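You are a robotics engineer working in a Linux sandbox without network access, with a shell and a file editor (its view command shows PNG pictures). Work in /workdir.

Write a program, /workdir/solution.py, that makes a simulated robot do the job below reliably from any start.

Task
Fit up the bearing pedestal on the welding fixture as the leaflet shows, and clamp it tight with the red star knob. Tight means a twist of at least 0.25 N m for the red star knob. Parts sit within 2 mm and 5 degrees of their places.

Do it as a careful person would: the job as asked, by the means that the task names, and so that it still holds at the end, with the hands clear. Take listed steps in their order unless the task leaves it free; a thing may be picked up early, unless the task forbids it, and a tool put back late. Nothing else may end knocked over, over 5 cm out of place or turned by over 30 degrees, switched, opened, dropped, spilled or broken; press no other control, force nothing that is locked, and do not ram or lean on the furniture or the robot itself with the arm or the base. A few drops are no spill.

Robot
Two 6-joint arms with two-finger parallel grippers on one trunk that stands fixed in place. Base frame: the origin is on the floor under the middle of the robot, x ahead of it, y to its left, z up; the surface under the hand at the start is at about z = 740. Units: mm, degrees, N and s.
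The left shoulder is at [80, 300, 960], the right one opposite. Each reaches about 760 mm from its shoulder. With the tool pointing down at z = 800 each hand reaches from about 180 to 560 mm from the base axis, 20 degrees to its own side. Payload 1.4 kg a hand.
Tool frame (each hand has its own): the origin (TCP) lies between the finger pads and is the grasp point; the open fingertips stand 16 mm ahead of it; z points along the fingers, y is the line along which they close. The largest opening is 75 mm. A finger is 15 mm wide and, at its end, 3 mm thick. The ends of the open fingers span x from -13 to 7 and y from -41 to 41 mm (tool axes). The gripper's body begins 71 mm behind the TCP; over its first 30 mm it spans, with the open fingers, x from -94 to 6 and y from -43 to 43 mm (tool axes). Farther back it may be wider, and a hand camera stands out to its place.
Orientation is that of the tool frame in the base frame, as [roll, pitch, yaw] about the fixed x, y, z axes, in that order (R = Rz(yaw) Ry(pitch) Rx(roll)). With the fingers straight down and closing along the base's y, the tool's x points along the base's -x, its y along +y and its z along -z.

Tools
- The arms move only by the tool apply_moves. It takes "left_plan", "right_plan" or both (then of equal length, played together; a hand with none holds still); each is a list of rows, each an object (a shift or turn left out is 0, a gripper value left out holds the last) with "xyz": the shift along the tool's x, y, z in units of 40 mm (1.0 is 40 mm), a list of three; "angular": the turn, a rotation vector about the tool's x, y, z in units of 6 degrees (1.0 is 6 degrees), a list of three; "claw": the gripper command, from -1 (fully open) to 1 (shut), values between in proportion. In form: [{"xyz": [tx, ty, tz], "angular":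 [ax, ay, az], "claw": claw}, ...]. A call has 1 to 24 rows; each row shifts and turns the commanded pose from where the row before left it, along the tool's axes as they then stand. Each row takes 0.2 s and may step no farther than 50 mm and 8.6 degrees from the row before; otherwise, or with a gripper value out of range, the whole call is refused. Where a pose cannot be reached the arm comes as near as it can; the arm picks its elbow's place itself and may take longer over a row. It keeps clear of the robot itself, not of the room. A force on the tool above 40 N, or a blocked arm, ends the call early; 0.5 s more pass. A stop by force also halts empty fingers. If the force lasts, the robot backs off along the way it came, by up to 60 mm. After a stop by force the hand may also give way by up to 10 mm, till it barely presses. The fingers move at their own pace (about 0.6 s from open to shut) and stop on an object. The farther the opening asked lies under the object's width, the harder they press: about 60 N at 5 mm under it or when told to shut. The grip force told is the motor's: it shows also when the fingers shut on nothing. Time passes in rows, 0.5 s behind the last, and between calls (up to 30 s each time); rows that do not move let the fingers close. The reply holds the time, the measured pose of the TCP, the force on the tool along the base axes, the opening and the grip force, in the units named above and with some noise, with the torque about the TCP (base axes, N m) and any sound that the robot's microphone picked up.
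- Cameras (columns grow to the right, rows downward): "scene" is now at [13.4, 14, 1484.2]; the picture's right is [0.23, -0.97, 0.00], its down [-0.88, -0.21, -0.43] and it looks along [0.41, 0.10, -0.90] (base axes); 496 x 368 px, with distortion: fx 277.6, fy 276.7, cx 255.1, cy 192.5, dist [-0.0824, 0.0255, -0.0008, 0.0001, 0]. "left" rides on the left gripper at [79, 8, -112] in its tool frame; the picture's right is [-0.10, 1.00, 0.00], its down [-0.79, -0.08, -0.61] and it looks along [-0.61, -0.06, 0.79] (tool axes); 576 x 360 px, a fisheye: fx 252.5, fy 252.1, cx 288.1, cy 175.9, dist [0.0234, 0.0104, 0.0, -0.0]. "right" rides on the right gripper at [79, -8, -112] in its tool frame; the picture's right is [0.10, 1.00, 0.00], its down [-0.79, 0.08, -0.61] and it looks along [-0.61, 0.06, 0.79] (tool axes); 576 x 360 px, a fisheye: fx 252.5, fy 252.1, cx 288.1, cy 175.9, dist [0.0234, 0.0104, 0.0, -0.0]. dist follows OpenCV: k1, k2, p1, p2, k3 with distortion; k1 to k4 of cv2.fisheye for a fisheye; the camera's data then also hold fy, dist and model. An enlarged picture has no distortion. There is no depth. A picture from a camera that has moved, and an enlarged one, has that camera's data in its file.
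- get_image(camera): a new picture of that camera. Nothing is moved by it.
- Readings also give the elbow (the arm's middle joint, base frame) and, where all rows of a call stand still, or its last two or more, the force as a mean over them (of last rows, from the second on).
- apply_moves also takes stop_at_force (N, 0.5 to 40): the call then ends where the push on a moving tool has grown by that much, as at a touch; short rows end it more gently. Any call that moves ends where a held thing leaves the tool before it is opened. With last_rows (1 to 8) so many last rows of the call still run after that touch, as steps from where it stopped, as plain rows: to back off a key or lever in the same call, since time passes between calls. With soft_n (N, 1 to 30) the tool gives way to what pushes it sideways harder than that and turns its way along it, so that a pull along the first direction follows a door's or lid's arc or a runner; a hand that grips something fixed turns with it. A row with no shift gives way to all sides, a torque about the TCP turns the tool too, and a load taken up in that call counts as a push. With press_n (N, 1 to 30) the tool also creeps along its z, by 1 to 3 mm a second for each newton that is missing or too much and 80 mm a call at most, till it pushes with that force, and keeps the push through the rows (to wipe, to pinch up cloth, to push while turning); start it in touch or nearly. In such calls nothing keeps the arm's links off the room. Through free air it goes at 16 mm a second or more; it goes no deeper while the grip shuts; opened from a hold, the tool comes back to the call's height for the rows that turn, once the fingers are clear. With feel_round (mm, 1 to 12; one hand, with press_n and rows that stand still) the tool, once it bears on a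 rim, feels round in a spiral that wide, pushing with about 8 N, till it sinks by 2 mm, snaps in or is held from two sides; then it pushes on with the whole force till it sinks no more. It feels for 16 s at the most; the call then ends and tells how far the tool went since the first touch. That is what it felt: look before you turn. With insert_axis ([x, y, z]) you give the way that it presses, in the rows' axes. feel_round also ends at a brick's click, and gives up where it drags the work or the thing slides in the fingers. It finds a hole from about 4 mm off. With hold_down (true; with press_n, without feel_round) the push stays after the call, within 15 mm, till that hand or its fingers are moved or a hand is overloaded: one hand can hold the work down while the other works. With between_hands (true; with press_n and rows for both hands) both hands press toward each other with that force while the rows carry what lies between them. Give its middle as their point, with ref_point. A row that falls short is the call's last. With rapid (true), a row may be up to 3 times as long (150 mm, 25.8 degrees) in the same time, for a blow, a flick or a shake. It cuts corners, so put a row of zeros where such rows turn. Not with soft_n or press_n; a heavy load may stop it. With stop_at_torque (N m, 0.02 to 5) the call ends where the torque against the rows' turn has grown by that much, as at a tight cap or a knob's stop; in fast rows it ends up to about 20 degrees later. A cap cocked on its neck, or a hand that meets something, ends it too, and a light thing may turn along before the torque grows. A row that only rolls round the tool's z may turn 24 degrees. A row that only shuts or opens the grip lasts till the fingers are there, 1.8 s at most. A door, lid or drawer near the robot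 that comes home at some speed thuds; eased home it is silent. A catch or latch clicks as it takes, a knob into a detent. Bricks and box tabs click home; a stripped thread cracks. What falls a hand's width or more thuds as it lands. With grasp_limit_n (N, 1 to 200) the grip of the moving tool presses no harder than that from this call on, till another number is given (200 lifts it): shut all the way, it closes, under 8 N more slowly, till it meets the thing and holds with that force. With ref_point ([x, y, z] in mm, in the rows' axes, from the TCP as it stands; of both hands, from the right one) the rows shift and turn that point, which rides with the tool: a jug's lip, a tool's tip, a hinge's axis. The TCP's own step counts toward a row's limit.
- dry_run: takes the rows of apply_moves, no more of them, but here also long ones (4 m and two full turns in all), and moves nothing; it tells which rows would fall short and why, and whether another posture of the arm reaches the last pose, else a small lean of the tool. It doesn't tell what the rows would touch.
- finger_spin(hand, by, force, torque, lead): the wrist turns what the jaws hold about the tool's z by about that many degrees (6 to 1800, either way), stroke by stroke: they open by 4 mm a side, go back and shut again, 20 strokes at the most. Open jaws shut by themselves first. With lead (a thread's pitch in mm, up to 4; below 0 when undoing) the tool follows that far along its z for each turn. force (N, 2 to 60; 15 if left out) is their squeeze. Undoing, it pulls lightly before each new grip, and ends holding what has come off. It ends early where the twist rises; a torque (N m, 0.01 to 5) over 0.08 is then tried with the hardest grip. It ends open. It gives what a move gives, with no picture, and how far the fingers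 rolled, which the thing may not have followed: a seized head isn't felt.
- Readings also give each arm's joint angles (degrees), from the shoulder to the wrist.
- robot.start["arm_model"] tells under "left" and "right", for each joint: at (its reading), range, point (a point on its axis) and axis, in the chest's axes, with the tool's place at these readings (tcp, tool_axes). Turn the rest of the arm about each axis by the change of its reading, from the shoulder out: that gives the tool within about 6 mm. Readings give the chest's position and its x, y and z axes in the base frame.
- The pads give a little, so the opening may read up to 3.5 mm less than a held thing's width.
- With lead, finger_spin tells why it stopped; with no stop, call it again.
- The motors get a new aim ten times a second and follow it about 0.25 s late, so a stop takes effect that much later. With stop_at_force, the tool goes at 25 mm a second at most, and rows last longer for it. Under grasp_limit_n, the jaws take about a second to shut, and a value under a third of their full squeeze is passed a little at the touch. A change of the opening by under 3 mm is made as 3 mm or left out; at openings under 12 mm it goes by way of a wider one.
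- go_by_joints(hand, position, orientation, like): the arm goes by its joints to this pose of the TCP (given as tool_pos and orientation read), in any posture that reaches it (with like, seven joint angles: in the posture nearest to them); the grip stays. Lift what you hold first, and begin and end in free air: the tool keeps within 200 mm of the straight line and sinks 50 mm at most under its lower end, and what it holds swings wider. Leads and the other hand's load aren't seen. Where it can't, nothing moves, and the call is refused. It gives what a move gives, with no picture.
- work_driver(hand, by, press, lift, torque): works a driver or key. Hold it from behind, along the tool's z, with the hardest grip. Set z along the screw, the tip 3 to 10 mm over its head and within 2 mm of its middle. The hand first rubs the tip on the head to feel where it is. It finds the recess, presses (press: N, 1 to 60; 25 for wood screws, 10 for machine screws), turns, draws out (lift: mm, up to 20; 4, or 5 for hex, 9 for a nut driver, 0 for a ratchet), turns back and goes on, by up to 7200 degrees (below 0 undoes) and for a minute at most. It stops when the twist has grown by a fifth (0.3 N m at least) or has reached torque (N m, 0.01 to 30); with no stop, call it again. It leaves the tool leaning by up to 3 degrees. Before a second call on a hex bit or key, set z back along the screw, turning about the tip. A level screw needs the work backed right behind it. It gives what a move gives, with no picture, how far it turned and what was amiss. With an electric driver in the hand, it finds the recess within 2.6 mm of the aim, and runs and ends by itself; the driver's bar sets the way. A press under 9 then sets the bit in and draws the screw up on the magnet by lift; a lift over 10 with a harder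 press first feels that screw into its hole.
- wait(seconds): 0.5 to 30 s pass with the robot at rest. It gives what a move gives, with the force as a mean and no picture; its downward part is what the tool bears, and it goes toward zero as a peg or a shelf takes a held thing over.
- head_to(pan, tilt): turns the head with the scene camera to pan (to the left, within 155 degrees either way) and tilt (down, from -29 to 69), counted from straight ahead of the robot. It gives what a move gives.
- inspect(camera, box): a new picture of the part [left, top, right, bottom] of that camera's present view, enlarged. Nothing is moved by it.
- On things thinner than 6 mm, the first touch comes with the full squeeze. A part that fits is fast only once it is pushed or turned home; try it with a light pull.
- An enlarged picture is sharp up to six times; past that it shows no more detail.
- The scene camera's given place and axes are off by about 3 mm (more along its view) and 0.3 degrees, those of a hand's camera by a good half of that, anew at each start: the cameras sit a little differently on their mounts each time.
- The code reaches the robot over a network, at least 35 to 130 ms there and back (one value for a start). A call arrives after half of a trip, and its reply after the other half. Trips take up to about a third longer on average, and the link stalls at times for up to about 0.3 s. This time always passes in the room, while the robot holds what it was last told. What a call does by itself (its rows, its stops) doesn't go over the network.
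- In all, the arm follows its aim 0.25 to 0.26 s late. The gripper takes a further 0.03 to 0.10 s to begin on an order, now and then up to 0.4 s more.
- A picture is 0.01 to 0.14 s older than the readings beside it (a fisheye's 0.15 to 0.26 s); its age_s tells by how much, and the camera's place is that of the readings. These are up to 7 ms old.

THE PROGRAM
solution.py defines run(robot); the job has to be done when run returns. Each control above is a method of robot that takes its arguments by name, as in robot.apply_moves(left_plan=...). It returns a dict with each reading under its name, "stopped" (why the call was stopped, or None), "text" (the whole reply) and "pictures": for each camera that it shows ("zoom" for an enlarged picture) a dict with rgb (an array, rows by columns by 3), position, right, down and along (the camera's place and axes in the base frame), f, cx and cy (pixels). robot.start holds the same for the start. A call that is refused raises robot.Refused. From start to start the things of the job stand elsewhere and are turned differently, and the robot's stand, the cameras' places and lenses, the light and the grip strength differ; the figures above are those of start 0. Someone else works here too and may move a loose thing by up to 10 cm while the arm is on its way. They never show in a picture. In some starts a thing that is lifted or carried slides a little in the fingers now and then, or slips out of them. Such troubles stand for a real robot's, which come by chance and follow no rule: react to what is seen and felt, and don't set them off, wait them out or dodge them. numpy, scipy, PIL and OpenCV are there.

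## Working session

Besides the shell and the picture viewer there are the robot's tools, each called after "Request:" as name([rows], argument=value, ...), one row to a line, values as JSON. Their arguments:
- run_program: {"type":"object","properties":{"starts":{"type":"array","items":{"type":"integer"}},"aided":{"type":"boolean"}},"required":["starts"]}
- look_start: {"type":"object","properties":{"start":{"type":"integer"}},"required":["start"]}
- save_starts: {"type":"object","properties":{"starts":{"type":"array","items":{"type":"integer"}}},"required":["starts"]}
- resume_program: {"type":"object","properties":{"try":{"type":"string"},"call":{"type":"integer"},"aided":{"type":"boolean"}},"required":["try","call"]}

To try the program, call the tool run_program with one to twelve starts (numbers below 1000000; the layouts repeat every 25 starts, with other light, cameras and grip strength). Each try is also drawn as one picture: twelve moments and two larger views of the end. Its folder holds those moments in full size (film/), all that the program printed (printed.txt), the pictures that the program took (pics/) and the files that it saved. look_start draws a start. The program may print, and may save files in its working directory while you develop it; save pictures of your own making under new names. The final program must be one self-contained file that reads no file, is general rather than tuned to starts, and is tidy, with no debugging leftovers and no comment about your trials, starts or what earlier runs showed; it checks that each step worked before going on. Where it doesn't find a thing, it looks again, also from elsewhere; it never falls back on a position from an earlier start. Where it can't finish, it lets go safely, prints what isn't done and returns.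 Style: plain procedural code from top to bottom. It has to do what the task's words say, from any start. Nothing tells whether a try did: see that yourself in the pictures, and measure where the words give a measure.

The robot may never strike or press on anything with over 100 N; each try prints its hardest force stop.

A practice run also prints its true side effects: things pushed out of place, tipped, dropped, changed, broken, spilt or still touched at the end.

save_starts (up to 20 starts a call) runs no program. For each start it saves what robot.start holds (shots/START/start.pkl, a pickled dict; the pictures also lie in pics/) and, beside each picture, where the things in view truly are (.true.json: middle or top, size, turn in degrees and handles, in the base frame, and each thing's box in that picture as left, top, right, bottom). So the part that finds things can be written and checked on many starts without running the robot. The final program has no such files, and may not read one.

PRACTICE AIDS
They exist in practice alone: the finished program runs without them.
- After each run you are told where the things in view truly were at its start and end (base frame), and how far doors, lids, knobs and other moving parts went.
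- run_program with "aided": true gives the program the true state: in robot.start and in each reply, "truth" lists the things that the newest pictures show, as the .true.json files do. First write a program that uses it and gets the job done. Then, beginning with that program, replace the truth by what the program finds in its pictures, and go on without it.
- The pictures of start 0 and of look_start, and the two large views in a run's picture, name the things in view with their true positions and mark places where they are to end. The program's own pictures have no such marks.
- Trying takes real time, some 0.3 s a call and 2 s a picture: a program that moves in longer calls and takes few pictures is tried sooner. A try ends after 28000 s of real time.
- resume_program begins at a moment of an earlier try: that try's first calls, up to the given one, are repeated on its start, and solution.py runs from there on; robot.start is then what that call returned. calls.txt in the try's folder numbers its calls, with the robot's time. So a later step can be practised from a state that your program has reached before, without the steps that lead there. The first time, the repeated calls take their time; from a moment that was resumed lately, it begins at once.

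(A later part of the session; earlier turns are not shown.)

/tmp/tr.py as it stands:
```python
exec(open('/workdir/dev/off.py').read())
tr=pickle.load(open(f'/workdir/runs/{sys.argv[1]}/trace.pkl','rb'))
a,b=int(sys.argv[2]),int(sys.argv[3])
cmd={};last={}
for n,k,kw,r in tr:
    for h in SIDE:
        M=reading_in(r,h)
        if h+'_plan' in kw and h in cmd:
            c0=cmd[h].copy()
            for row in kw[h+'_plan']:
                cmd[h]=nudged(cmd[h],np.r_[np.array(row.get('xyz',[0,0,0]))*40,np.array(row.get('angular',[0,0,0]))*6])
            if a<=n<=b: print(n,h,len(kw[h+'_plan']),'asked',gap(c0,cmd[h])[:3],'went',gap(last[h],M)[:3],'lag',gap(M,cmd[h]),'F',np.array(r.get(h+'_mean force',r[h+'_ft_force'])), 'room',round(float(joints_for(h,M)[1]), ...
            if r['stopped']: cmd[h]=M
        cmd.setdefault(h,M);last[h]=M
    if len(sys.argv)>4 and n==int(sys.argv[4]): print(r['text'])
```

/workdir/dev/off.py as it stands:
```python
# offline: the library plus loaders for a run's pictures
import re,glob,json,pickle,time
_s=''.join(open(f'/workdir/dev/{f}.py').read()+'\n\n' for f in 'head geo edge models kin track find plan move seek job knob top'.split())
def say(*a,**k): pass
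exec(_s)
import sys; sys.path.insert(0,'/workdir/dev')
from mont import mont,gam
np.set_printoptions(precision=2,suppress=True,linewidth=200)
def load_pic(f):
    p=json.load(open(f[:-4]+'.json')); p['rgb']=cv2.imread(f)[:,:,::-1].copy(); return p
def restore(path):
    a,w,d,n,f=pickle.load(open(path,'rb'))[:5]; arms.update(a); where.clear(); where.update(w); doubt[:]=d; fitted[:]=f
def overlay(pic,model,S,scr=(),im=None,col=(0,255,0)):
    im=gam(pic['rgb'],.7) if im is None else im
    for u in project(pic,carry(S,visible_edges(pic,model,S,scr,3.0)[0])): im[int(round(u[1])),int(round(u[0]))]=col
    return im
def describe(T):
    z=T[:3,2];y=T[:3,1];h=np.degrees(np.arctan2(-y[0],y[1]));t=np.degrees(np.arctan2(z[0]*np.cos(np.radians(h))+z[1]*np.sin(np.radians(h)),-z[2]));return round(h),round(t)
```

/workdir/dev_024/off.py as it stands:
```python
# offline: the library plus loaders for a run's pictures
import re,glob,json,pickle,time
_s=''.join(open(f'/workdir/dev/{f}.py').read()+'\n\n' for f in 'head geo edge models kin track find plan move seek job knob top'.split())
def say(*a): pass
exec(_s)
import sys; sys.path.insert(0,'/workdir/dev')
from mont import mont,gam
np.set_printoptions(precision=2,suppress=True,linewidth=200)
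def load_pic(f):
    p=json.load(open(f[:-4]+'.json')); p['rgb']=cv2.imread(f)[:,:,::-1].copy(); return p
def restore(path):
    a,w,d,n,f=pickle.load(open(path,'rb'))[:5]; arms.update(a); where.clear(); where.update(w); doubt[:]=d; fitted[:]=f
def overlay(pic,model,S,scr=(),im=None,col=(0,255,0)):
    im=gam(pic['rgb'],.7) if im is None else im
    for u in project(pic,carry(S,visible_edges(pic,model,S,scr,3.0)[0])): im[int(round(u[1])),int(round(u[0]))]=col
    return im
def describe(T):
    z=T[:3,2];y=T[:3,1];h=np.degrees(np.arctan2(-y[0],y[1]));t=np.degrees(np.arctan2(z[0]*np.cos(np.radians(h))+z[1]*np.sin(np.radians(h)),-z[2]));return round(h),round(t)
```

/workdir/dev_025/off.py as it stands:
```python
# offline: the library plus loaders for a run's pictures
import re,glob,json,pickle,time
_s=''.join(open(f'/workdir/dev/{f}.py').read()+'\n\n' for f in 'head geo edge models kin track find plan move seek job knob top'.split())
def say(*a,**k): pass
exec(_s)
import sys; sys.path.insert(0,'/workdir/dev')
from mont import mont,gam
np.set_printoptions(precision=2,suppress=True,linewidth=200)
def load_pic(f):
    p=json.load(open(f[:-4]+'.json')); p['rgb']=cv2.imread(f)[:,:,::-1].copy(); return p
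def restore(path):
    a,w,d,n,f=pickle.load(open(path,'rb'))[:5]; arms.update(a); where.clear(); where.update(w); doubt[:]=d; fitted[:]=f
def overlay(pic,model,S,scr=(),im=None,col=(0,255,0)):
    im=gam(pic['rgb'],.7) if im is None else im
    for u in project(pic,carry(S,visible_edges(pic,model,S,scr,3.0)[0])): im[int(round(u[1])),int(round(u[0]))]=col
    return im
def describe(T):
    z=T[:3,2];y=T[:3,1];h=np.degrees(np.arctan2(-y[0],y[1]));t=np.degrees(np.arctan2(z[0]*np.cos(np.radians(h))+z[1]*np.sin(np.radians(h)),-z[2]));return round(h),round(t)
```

View /tmp/a.png

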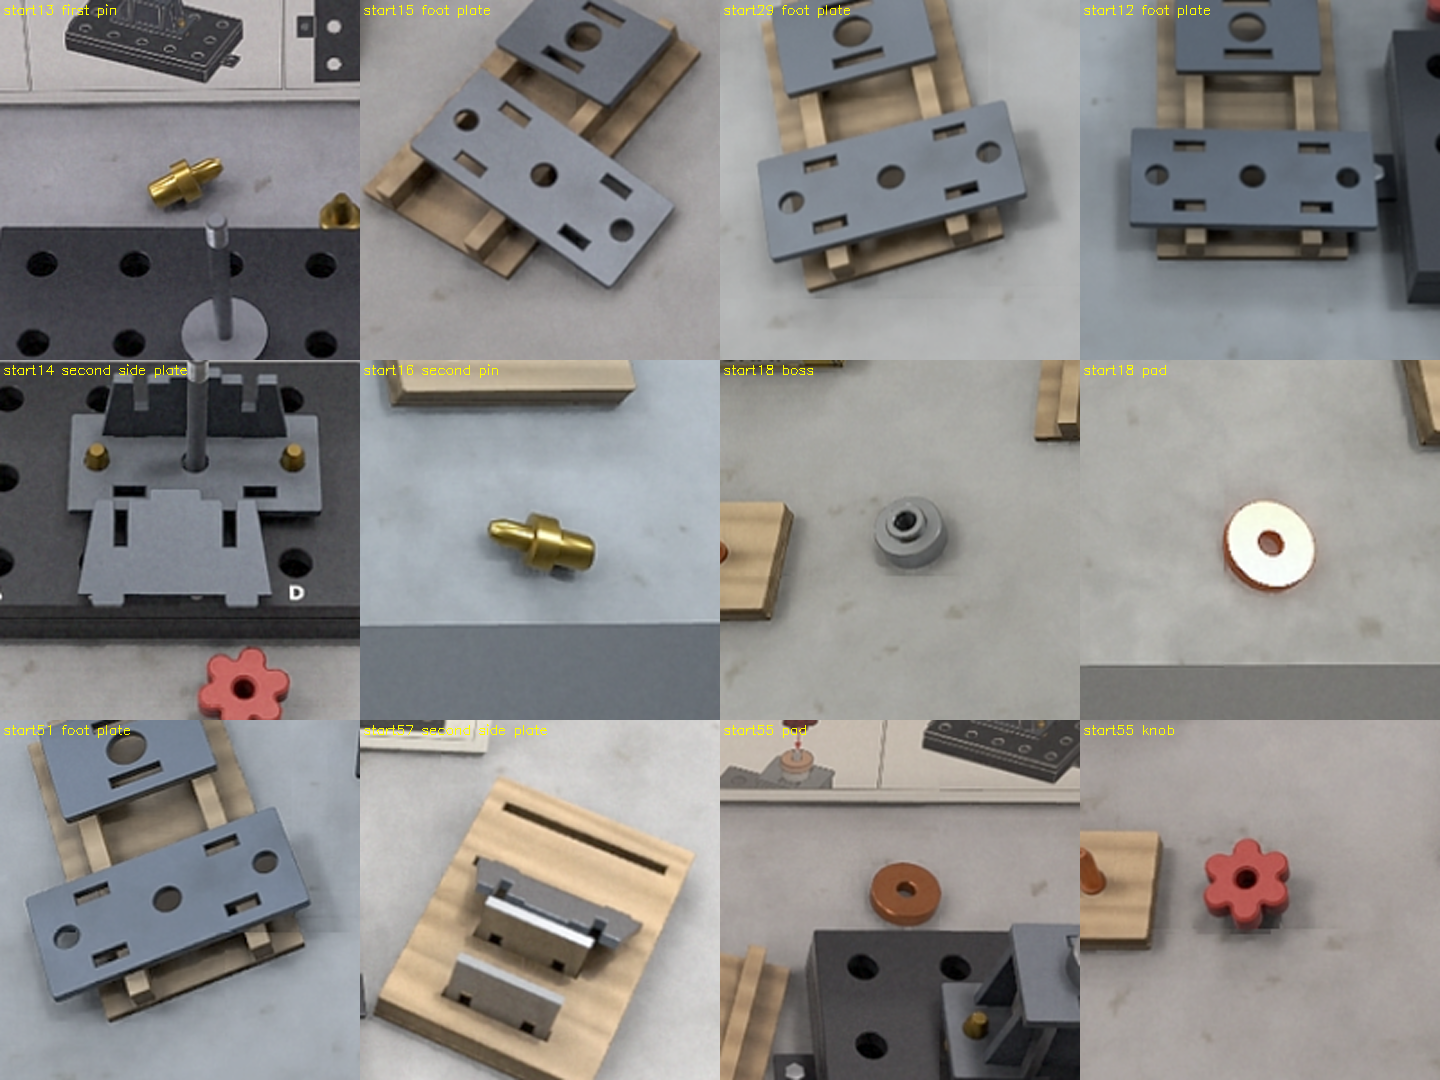

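```bash
cd /workdir; python3 /tmp/tr.py 027_start14 222 257 | cut -c1-150; cat > /tmp/p.py <<'P'
import re,glob,numpy as np
# lateral miss in free air just before the last rim, and whether the next step caught
rows=[]
for f in glob.glob('/workdir/runs/02[4-7]*/printed.txt'):
    name=None;prev=None;first=False
    for l in open(f):
        m=re.match(r'\[\d+\]\s+over (.*?) (\S+) \[(.*)\]',l)
        if m: name,rim=m.group(1),float(m.group(2)); first=True; continue
        m=re.match(r'\[\d+\]\s+down (\S+) (stuck \d+|done) miss \[(.*?)\].*F \[(.*?)\]',l)
        if m and name and 'side' in name:
            h=float(m.group(1));miss=np.array(m.group(3).split(),float);F=float(m.group(4).split()[2])
            if h<rim+1.5 and first: rows.append((h,*miss,F)); first=False
        if 'PLAN' in l: name=None
rows=np.array(rows);np.set_printoptions(precision=1,suppress=True,linewidth=200)
print(len(rows));print(rows[np.argsort(-rows[:,4])][:16]); print(rows[:,1:4].std(0))
P
python3 /tmp/p.py
```

```text
223 right 5 asked [ 1.76  0.69 -5.95] went [ 2.9  1.2 -5.8] lag [ 3.12  0.32  0.32  0.06 -0.53 -0.54] F [-5.43 -3.38 -1.28] room 36.4
224 right 3 asked [-0.92 -0.23 -1.96] went [-0.9 -1.3 -1.4] lag [ 3.1   1.39 -0.23  0.26 -0.58 -0.53] F [-0.28  0.41  0.28] room 36.4
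227 right 5 asked [-0.09  0.26 -6.  ] went [-0.4 -0.9 -4.3] lag [ 3.41  2.56 -1.93  0.59 -0.58 -0.48] F [3.11 2.77 5.8 ] room 37.2
228 right 15 asked [ 0.33  0.7  -3.51] went [-0.5  1.  -0.7] lag [ 4.24  2.26 -4.74  0.65 -0.58 -0.51] F [1.73 1.14 9.11] room 37.4
229 right 16 asked [-0.27  0.97 -0.29] went [-1.4  0.  -0.1] lag [ 5.37  3.23 -4.94  0.68 -0.67 -0.21] F [ 2.72  1.78 11.26] room 37.5
230 right 17 asked [ 1.18 -0.26  0.17] went [1.9 0.4 0.1] lag [ 4.65  2.57 -4.87  0.47 -0.32  0.  ] F [3.49 3.09 9.45] room 38.1
231 right 4 asked [-0.01 -0.63 -4.83] went [-0.6 -0.1 -1.3] lag [ 5.24  2.04 -8.4   0.28 -0.07  0.28] F [ 1.39  1.26 14.94] room 38.7
232 right 10 asked [-0.75 -1.54 22.37] went [0.7 0.2 9.2] lag [ 3.79  0.3   4.77  0.17 -0.83 -0.51] F [ 1.29  0.54 -4.93] room 36.8
235 right 5 asked [-0.67  1.62 -5.98] went [-1.5 -0.3 -1.9] lag [ 4.61  2.22  0.69  0.31 -0.87  0.06] F [-1.05 -0.65 -1.65] room 36.9
236 right 5 asked [ 0.08  1.86 -4.98] went [-1.1  1.2 -4.6] lag [ 5.79  2.89  0.31  0.38 -0.91  0.16] F [2.99 1.73 1.82] room 37.7
237 right 5 asked [ 0.73  1.18 -5.68] went [ 0.3 -0.4 -1.1] lag [ 6.22  4.46 -4.27  0.58 -0.88  0.35] F [1.12 0.6  8.  ] room 37.9
238 right 16 asked [ 1.33  2.04 -0.31] went [2.7 4.2 1.8] lag [ 4.85  2.31 -6.38  0.51 -0.56  0.2 ] F [0.99 1.19 9.98] room 37.3
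239 right 18 asked [-3.06 -2.14  1.98] went [-2.1 -3.4  0.5] lag [ 3.89  3.56 -4.9   0.73 -0.17 -0.  ] F [3.64 1.43 8.98] room 38.2
240 right 17 asked [ 1.8  -0.45  0.46] went [ 0.9 -0.9  0.1] lag [ 4.79  4.02 -4.54  0.77 -0.5   0.04] F [1.64 1.54 6.48] room 37.3
241 right 4 asked [ 1.29 -0.57 -2.35] went [ 1.2  0.  -1. ] lag [ 4.88  3.45 -5.89  0.76 -0.32 -0.02] F [-1.35 -0.86  8.19] room 37.7
242 right 3 asked [ 0.5  -0.76 -0.78] went [0.2 0.1 0. ] lag [ 5.18  2.58 -6.67  0.79 -0.24 -0.24] F [-2.19 -1.59  8.17] room 37.7
243 right 10 asked [-2.13 -1.59 24.79] went [-1.5  0.6 13.8] lag [ 4.54  0.4   4.31  0.12 -0.8  -0.23] F [ 1.01  0.4  -4.97] room 35.2
246 right 5 asked [-1.71  1.13 -6.29] went [-4.1 -1.5 -5.7] lag [ 6.94  3.03  3.72  0.41 -1.55 -0.52] F [ 6.62  5.03 -2.16] room 44.4
247 right 4 asked [ 1.86  1.66 -2.72] went [2.2 2.7 0. ] lag [ 6.6   1.99  1.    0.31 -1.1  -0.71] F [ 0.98 -0.04 -1.2 ] room 45.3
248 right 4 asked [ 0.07 -0.1  -4.76] went [ 0.7 -0.1 -1.9] lag [ 5.97  2.   -1.86  0.13 -1.04 -0.37] F [-0.32 -0.04  0.75] room 45.6
249 right 3 asked [-0.2  -0.58 -1.  ] went [-0.3  0.2 -1.6] lag [ 6.07  1.22 -1.26  0.13 -0.97 -0.38] F [-0.09 -0.27  0.4 ] room 45.8
252 right 5 asked [-0.08 -0.48 -6.02] went [-0.3 -1.3 -4.5] lag [ 6.29  2.04 -2.78  0.06 -1.01 -0.32] F [0.55 0.74 5.88] room 46.8
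253 right 15 asked [-0.01  1.72 -3.77] went [ 2.7  1.7 -0.8] lag [ 3.58  2.06 -5.75  0.16 -0.11 -0.01] F [0.79 0.11 7.21] room 47.5
254 right 17 asked [-2.79 -2.48 -0.54] went [ 0.4 -4.  -1. ] lag [ 0.39  3.58 -5.3   0.63  0.85  0.3 ] F [2.12 0.85 7.82] room 48.4
255 right 4 asked [-2.72  0.85 -1.69] went [ 0.1  0.3 -0.5] lag [-2.43  4.13 -6.48  0.94  1.62  0.44] F [-0.09 -1.22  7.91] room 48.5
256 right 3 asked [-0.93  0.57 -0.36] went [ 1.1  0.4 -0.5] lag [-4.46  4.3  -6.35  1.33  2.21  0.67] F [-5.23 -5.98  6.37] room 48.0
257 right 16 asked [3.34 2.14 1.19] went [-5.7  3.2 -4.3] lag [ 4.58  3.24 -0.86  0.79 -0.34  0.18] F [-1.15 -0.8  -0.13] room 45.5
39
[[ 4.7  0.4  0.6  0.5  8.6]
 [ 6.2  1.   0.2  0.   6.7]
 [ 5.1  2.3  2.7 -0.1  6.7]
 [ 6.5  0.5  1.8  0.2  6.6]
 [ 6.1  0.5  0.1  0.   5.9]
 [ 6.7  0.5  1.1 -0.   5.8]
 [ 5.7  2.9  1.4  0.1  5.1]
 [ 6.2  1.4  0.8  0.2  5. ]
 [ 0.5  0.6  0.6  0.2  3.2]
 [ 5.8 -2.5 -0.7  0.1  2.3]
 [ 1.2 -0.4  0.4  0.6  2.2]
 [ 1.3 -0.3  0.2  0.3  1.9]
 [ 6.5  0.9  1.8  0.5  1.8]
 [ 6.7 -0.1  1.2  0.3  1.2]
 [ 0.8 -0.3  0.5 -0.   0.9]
 [ 4.2 -0.4  0.   0.2  0.9]]
[0.9 0.8 0.2]
```

```bash
cd /workdir; ls; ls dev; wc -l dev/*.py; cat build.sh
```

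```text
build.sh
dev
dev_024
dev_025
pics
runs
shots
solution.py
start0
base.py
cases.py
dbg.py
edge.py
ev.sh
find.py
geo.py
head.py
ins.py
job.py
kin.py
knob.py
layouts.py
lib.py
meas.py
models.py
mont.py
move.py
names.py
off.py
plan.py
pp.py
seek.py
show.sh
top.py
track.py
vm.py
   39 dev/base.py
    6 dev/cases.py
   63 dev/dbg.py
  276 dev/edge.py
   70 dev/find.py
   97 dev/geo.py
    1 dev/head.py
   16 dev/ins.py
  185 dev/job.py
   99 dev/kin.py
   95 dev/knob.py
   17 dev/layouts.py
   11 dev/lib.py
   42 dev/meas.py
   80 dev/models.py
   17 dev/mont.py
  206 dev/move.py
   14 dev/names.py
   18 dev/off.py
  193 dev/plan.py
   14 dev/pp.py
   44 dev/seek.py
   92 dev/top.py
  148 dev/track.py
   11 dev/vm.py
 1854 total
#!/bin/bash
# no argument: the clean file. With "dev" or a file: debug wrappers (and that file) appended.
cd /workdir/dev
python3 - "$1" <<'P'
import re,sys,os,ast
s=''.join(open(f'/workdir/dev/{f}.py').read().rstrip()+'\n\n\n' for f in 'head geo edge models kin track find plan move seek job knob top'.split()).strip()+'\n'
a=sys.argv[1]
if a:
    s+=open('dbg.py').read()+(open(a).read() if os.path.exists(a) else '')
else:
    s=re.sub(r'(?m)^\s*?say\(.*\n','',s)
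ast.parse(s)
open('/workdir/solution.py','w').write(s)
P
```

```bash
cd /workdir/dev; cat head.py geo.py edge.py
```

```text
"""Fits up the bearing pedestal on the welding fixture and clamps it with the star knob."""
import functools

import cv2
import numpy as np
from scipy.spatial.transform import Rotation

# ---------------------------------------------------------------- poses


def turn(vector):
    """Rotation matrix of a rotation vector in degrees."""
    return cv2.Rodrigues(np.radians(np.array(vector, float)))[0]


def turn_vector(R):
    return Rotation.from_matrix(R).as_rotvec(degrees=True)


def pose(p=(0, 0, 0), R=np.eye(3)):
    T = np.eye(4)
    T[:3, :3] = R
    T[:3, 3] = p
    return T


def flat_pose(x, y, z, yaw=0.0):
    return pose((x, y, z), turn((0, 0, yaw)))


def inv(T):
    return pose(-T[:3, :3].T @ T[:3, 3], T[:3, :3].T)


def carry(T, points):
    return np.asarray(points, float) @ T[:3, :3].T + T[:3, 3]


def nudged(T, step):
    """T shifted (mm) and turned (degrees) along and about its own axes."""
    return T @ pose(step[:3], turn(step[3:]))


def shifted(T, step):
    """T shifted and turned about its origin along the outer axes."""
    return pose(T[:3, 3] + step[:3], turn(step[3:]) @ T[:3, :3])


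def raised(T, height):
    return pose((0, 0, height)) @ T


def gap(A, B):
    """Shift and turn from A to B in the outer frame."""
    return np.r_[B[:3, 3] - A[:3, 3], turn_vector(B[:3, :3] @ A[:3, :3].T)]


def yaw_of(T):
    return np.degrees(np.arctan2(T[1, 0], T[0, 0]))


def lean_of(T):
    return np.degrees(np.arccos(np.clip(T[2, 2], -1, 1)))


def unit(v):
    return v / (np.linalg.norm(v, axis=-1, keepdims=True) + 1e-12)


norm = np.linalg.norm

# ---------------------------------------------------------------- cameras


def camera_pose(pic):
    u, _, vt = np.linalg.svd(np.column_stack([pic["right"], pic["down"], pic["along"]]))
    return pose(pic["position"], u @ vt)


def project(pic, P):
    """Pixels of points given in the camera's frame."""
    model = pic.get("model")
    if model == "fisheye":
        k = pic["dist"]
        r = np.hypot(P[..., 0], P[..., 1]) + 1e-9
        a = np.arctan2(r, P[..., 2])
        scale = a * (1 + k[0] * a**2 + k[1] * a**4 + k[2] * a**6 + k[3] * a**8) / r
        x, y = P[..., 0] * scale, P[..., 1] * scale
    else:
        z = np.maximum(P[..., 2], 1e-3)
        x, y = P[..., 0] / z, P[..., 1] / z
        if model == "radial":
            k1, k2, p1, p2, k3 = pic["dist"]
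            s = np.minimum(x * x + y * y, 4.0)
            g = 1 + k1 * s + k2 * s**2 + k3 * s**3
            x, y = (x * g + 2 * p1 * x * y + p2 * (s + 2 * x * x),
                    y * g + 2 * p2 * x * y + p1 * (s + 2 * y * y))
    return np.stack([pic["f"] * x + pic["cx"], pic.get("fy", pic["f"]) * y + pic["cy"]], -1)
# ---------------------------------------------------------------- solids
# A model is a list of prisms. A prism holds its edges, with the normals of the
# two faces that meet there, and a raster of its cross-section for hiding.

RASTER = 4.0


def circle(r, x=0.0, y=0.0, n=48):
    a = np.arange(n) * 2 * np.pi / n
    return np.column_stack([x + r * np.cos(a), y + r * np.sin(a)])


def oblong(w, d, x=0.0, y=0.0):
    return np.array([[-w, -d], [w, -d], [w, d], [-w, d]]) / 2 + (x, y)


def mirrored(half):
    """Closed outline from its right half, listed from the bottom up."""
    half = np.array(half, float)
    return np.vstack([half, half[::-1] * (-1, 1)])


def prism(outline, z0, z1, holes=(), narrowed=None, frame=np.eye(4), rims=(1, 1), bores=True):
    core = outline if narrowed is None else narrowed
    edges = []
    for k, loop in enumerate([outline] + [h[::-1] for h in holes]):
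        n = len(loop)
        low = np.column_stack([loop, np.full(n, z0)])
        top = np.column_stack([loop if k else core, np.full(n, z1)])
        side = unit(np.cross(np.roll(low, -1, 0) - low, top - low))
        before = np.roll(side, 1, 0)
        up = np.tile([0.0, 0.0, 1.0], (n, 1))
        sharp = np.ones((n, 1))
        if rims[1]:
            edges.append(np.hstack([top, np.roll(top, -1, 0), side, up, sharp]))
        if k == 0 or bores:
            if rims[0]:
                edges.append(np.hstack([low, np.roll(low, -1, 0), side, -up, sharp]))
            edges.append(np.hstack([low, top, side, before, (side * before).sum(1, keepdims=True) < 0.3]))
    e = np.vstack(edges)
    R = frame[:3, :3]
    e = np.hstack([carry(frame, e[:, :3]), carry(frame, e[:, 3:6]), e[:, 6:9] @ R.T, e[:, 9:12] @ R.T, e[:, 12:]])
    lo, hi = core.min(0), core.max(0)
    section = np.zeros(np.ceil((hi - lo) * RASTER).astype(int)[::-1] + 2, np.uint8)
    cv2.fillPoly(section, [np.round((p - lo) * RASTER).astype(np.int32) for p in [core, *holes]], 1)
    section = cv2.erode(section, np.ones((3, 3)), borderValue=0)
    return dict(edges=e, into=inv(frame), lo=np.r_[lo, z0] + 0.15, hi=np.r_[hi, z1] - 0.15, section=section)


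def placed(model, T):
    """The model moved by T."""
    R = T[:3, :3]
    moved = []
    for s in model:
        e = s["edges"]
        e = np.hstack([carry(T, e[:, :3]), carry(T, e[:, 3:6]), e[:, 6:9] @ R.T, e[:, 9:12] @ R.T, e[:, 12:]])
        moved.append(dict(s, edges=e, into=s["into"] @ inv(T)))
    return moved


def inside(solid, q):
    """Whether points, given in the solid's own frame, lie in its cross-section."""
    cell = np.round((q[..., :2] - solid["lo"][:2] + 0.15) * RASTER).astype(int)
    h, w = solid["section"].shape
    return solid["section"][np.clip(cell[..., 1], 0, h - 1), np.clip(cell[..., 0], 0, w - 1)] > 0


def hidden(solids, eye, points):
    out = np.zeros(len(points), bool)
    for s in solids:
        p = carry(s["into"], points)
        d = carry(s["into"], eye) - p + 1e-9
        a, b = (s["lo"] - p) / d, (s["hi"] - p) / d
        near = np.maximum(np.minimum(a, b).max(1), 0.0)
        far = np.minimum(np.maximum(a, b).min(1), 1.0)
        k = np.flatnonzero((near < far) & ~out)
        if len(k):
            t = near[k, None] + (far - near)[k, None] * np.linspace(0, 1, 20)
            out[k] = inside(s, p[k, None] + t[..., None] * d[k, None]).any(1)
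    return out


def visible_edges(pic, model, seen_as, screens=(), spacing=5.0, margin=3):
    """Points on the model's visible edges, with the edges' directions.

    seen_as is the model's pose in the camera's frame; screens are solids in that frame."""
    eye = inv(seen_as)[:3, 3]
    e = np.vstack([s["edges"] for s in model])
    view = unit(eye - (e[:, :3] + e[:, 3:6]) / 2)
    f1, f2 = (view * e[:, 6:9]).sum(1), (view * e[:, 9:12]).sum(1)
    ids = np.flatnonzero(np.where(e[:, 12] > 0, np.maximum(f1, f2) > 0, f1 * f2 < 0))
    a, b = e[ids, :3], e[ids, 3:6]
    length = norm(project(pic, carry(seen_as, a)) - project(pic, carry(seen_as, b)), axis=1)
    total = np.cumsum(np.minimum(length, 1500))
    at = np.arange(spacing / 2, total[-1], spacing)
    k = np.searchsorted(total, at)
    part = 1 - (total[k] - at) / np.minimum(length, 1500)[k]
    points, along = a[k] + part[:, None] * (b - a)[k], unit(b - a)[k]
    P = carry(seen_as, points)
    uv = project(pic, P)
    h, w = pic["rgb"].shape[:2]
    ok = (P[:, 2] > 10) & (uv > margin).all(1) & (uv < (w - 1 - margin, h - 1 - margin)).all(1)
    ok[ok] = ~hidden(model, eye, points[ok])
    ok[ok] = ~hidden(screens, np.zeros(3), P[ok])
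    return points[ok], along[ok], ids[k][ok], part[ok]


# ---------------------------------------------------------------- fitting models to pictures


def tones(pic, blur):
    """The picture, smoothed, on a scale where dark and bright edges count alike."""
    if ("tones", blur) not in pic:
        pic["tones", blur] = cv2.GaussianBlur(np.sqrt(pic["rgb"].astype(np.float32) + 6), (0, 0), blur)
    return pic["tones", blur]


def across(pic, seen_as, points, along):
    uv = project(pic, carry(seen_as, points))
    t = unit(project(pic, carry(seen_as, points + 0.1 * along)) - uv)
    return uv, np.column_stack([-t[:, 1], t[:, 0]])


def levers(pic, seen_as, points, uv, normal):
    """How far edge points move across their edges for a step of the pose."""
    moved = [project(pic, carry(nudged(seen_as, d), points)) - uv for d in 0.01 * np.eye(6)]
    return np.column_stack([(m * normal).sum(1) * 100 for m in moved])


def worth(J):
    """Weights under which the few edge points that alone fix some part of the pose count for more."""
    own = ((J @ np.linalg.inv(J.T @ J + np.eye(6))) * J).sum(1)
    return own + 0.5 * own.mean()


def edge_profile(pic, uv, normal, reach, blur=0.8):
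    """Strength of the step in tone at each whole pixel along the normals."""
    s = np.arange(-reach - 1, reach + 2, dtype=np.float32)
    tangent = normal[:, ::-1] * (1, -1)
    total = 0
    for side in (-2, 0, 2):
        at = ((uv + side * tangent)[:, None] + s[None, :, None] * normal[:, None]).astype(np.float32)
        total = total + cv2.remap(tones(pic, blur), at, None, cv2.INTER_LINEAR, borderMode=cv2.BORDER_REPLICATE)
    return norm(total[:, 2:] - total[:, :-2], axis=2) / 3


def nearest_edges(pic, uv, normal, reach, floor=0.35):
    """Offset to the likeliest picture edge along each normal, and its weight."""
    g = edge_profile(pic, uv, normal, reach + 1)
    left, mid, right = g[:, :-2], g[:, 1:-1], g[:, 2:]
    s = np.arange(-reach, reach + 1)
    peak = (mid >= left) & (mid > right) & (mid > floor)
    merit = peak * mid / (mid + 3 * floor) / (1 + (s / (0.6 * reach)) ** 2)
    i, k = np.arange(len(uv)), merit.argmax(1)
    bend = np.minimum(left[i, k] - 2 * mid[i, k] + right[i, k], -1e-6)
    offset = s[k] + np.clip(0.5 * (left[i, k] - right[i, k]) / bend, -0.5, 0.5)
    return offset, peak[i, k] * mid[i, k] / (mid[i, k] + 2 * floor)


def edge_maps(pic, slack):
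    """For eight directions: how surely an edge of that direction lies within slack pixels."""
    if "sharp maps" not in pic:
        t = tones(pic, 1.0)
        gx, gy = cv2.Sobel(t, -1, 1, 0) / 4, cv2.Sobel(t, -1, 0, 1) / 4
        xx, xy, yy = (gx * gx).sum(2), (gx * gy).sum(2), (gy * gy).sum(2)
        pic["sharp maps"] = []
        for a in np.arange(8) * np.pi / 8:
            c, s = float(np.cos(a)), float(np.sin(a))
            power = np.maximum(c * c * xx + 2 * c * s * xy + s * s * yy, 0)
            m = np.maximum(np.sqrt(power) - 2 * np.sqrt(np.maximum(xx + yy - power, 0)) - 0.25, 0)
            pic["sharp maps"].append(m / (m + 0.5))
    if ("maps", slack) not in pic:
        disc = cv2.getStructuringElement(cv2.MORPH_ELLIPSE, (2 * slack - 1, 2 * slack - 1))
        wide = [cv2.GaussianBlur(cv2.dilate(m, disc), (0, 0), 0.5 * slack + 0.3) for m in pic["sharp maps"]]
        pic["maps", slack] = np.array([m - 0.6 * cv2.blur(m, (8 * slack + 15, 8 * slack + 15)) for m in wide])
    return pic["maps", slack]


def edge_score(maps, uv, normal, weights=None):
    """For each row of pixels, how well edges with these normals lie there."""
    way = np.round(np.arctan2(normal[..., 1], normal[..., 0]) * 8 / np.pi).astype(int) % 8
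    u, v = np.round(uv).astype(int).transpose(2, 0, 1)
    _, h, w = maps.shape
    seen = (u >= 0) & (u < w) & (v >= 0) & (v < h)
    return np.average(maps[way, v.clip(0, h - 1), u.clip(0, w - 1)] * seen, 1, weights)


def search(pic, model, guess, spread, screens=(), keep=3):
    """The poses near guess that best lay the model's edges on the picture's.

    spread is the guess's covariance along and about the model's axes."""
    points, along, _, _ = visible_edges(pic, model, guess, screens)
    if len(points) < 12:
        return [guess]
    points, along = points[::len(points) // 200 + 1], along[::len(points) // 200 + 1]
    uv, normal = across(pic, guess, points, along)
    root = np.linalg.cholesky(spread + 1e-8 * np.eye(6))
    wander = max(norm(project(pic, carry(nudged(guess, r), points)) - uv, axis=1).mean() for r in root.T)
    if wander < 1.5:
        return [guess]
    rng, weights = np.random.default_rng(0), worth(levers(pic, guess, points, uv, normal))
    z = rng.normal(size=(int(np.clip(200 * wander, 600, 4000)), 6)) * 1.3
    z[0] = 0
    for slack in [s for s in (10, 6, 3) if s < wander * 0.7] + [2, 1]:
        x = z @ root.T
        R = guess[:3, :3] @ Rotation.from_rotvec(x[:, 3:], degrees=True).as_matrix()
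        P = points @ R.transpose(0, 2, 1) + carry(guess, x[:, :3])[:, None]
        at = project(pic, P)
        t = project(pic, P + 0.1 * along @ R.transpose(0, 2, 1)) - at
        score = edge_score(edge_maps(pic, slack), at, t[..., ::-1] * (-1, 1), weights)
        order = np.argsort(0.003 * (z * z).sum(1) - score)
        best = []
        while len(order) and len(best) < 12:
            best.append(order[0])
            order = order[norm(at[order, ::10] - at[order[0], ::10], axis=2).mean(1) > 1.5 * slack]
        found = [nudged(guess, x[k]) for k in best[:keep]]
        sizes = rng.choice([0.3, 0.6, 1.2], size=(len(best), 120, 1)) * min(slack / wander, 0.6)
        sizes[:, 0] = 0
        z = (z[best][:, None] + sizes * rng.normal(size=(len(best), 120, 6))).reshape(-1, 6)
    return found


def step_between(A, B):
    """The step that nudges A into B."""
    D = inv(A) @ B
    return np.r_[D[:3, 3], turn_vector(D[:3, :3])]


def refine(pics, model, start, guess, spread, screens=(), reaches=(6, 4, 3, 2, 2)):
    """Fits the model to pictures taken from one place.

    Returns its pose, the information that the edges gave on it, and the share of its edges found."""
    S, prior = start, np.linalg.inv(spread + 1e-8 * np.eye(6))
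    info, share = np.zeros((6, 6)), 0.0
    for n, reach in enumerate(reaches):
        if n % 2 == 0:
            samples = [visible_edges(pic, model, S, screens, 4.0)[:2] for pic in pics]
        rows, misses, weights = [], [], []
        for pic, (points, along) in zip(pics, samples):
            if len(points):
                uv, normal = across(pic, S, points, along)
                offset, weight = nearest_edges(pic, uv, normal, reach)
                rows.append(levers(pic, S, points, uv, normal))
                misses.append(offset)
                weights.append(weight)
        if sum(map(len, misses)) < 12:
            return S, np.zeros((6, 6)), 0.0
        J, miss, weight = np.vstack(rows), np.concatenate(misses), np.concatenate(weights)
        pull, x = step_between(S, guess), np.zeros(6)
        for _ in range(6):
            w = weight / (1 + ((miss - J @ x) / (0.3 * reach)) ** 2) * min(1.0, 12 / np.sqrt(len(miss))) * 0.5
            info = (J.T * w) @ J
            x = np.linalg.solve(info + prior, (J.T * w) @ miss + prior @ pull)
        S = nudged(S, x)
        share = np.average((weight > 0) & (np.abs(miss - J @ x) < 1.2), weights=worth(J))
    return S, info, share


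def locate(pics, model, guess, spread, screens=()):
    """Searches the first picture for the model and refines the best finds on all."""
    fits = [refine(pics, model, S, guess, spread, screens) for S in search(pics[0], model, guess, spread, screens)]
    prior = np.linalg.inv(spread + 1e-8 * np.eye(6))
    return max(fits, key=lambda f: f[2] - 0.004 * step_between(guess, f[0]) @ prior @ step_between(guess, f[0]))


def adjoint(T):
    """Turns a step in the frame T into the same step in the outer frame."""
    R, (x, y, z) = T[:3, :3], T[:3, 3]
    lever = np.radians([[0, -z, y], [z, 0, -x], [-y, x, 0]])
    return np.block([[R, lever @ R], [np.zeros((3, 3)), R]])


def spread_of(shift, angle, about=np.eye(4)):
    """Covariance of a pose that may be off by these shifts and angles in the frame about."""
    A = adjoint(about) * np.r_[np.broadcast_to(shift, 3), np.broadcast_to(angle, 3)]
    return A @ A.T
```

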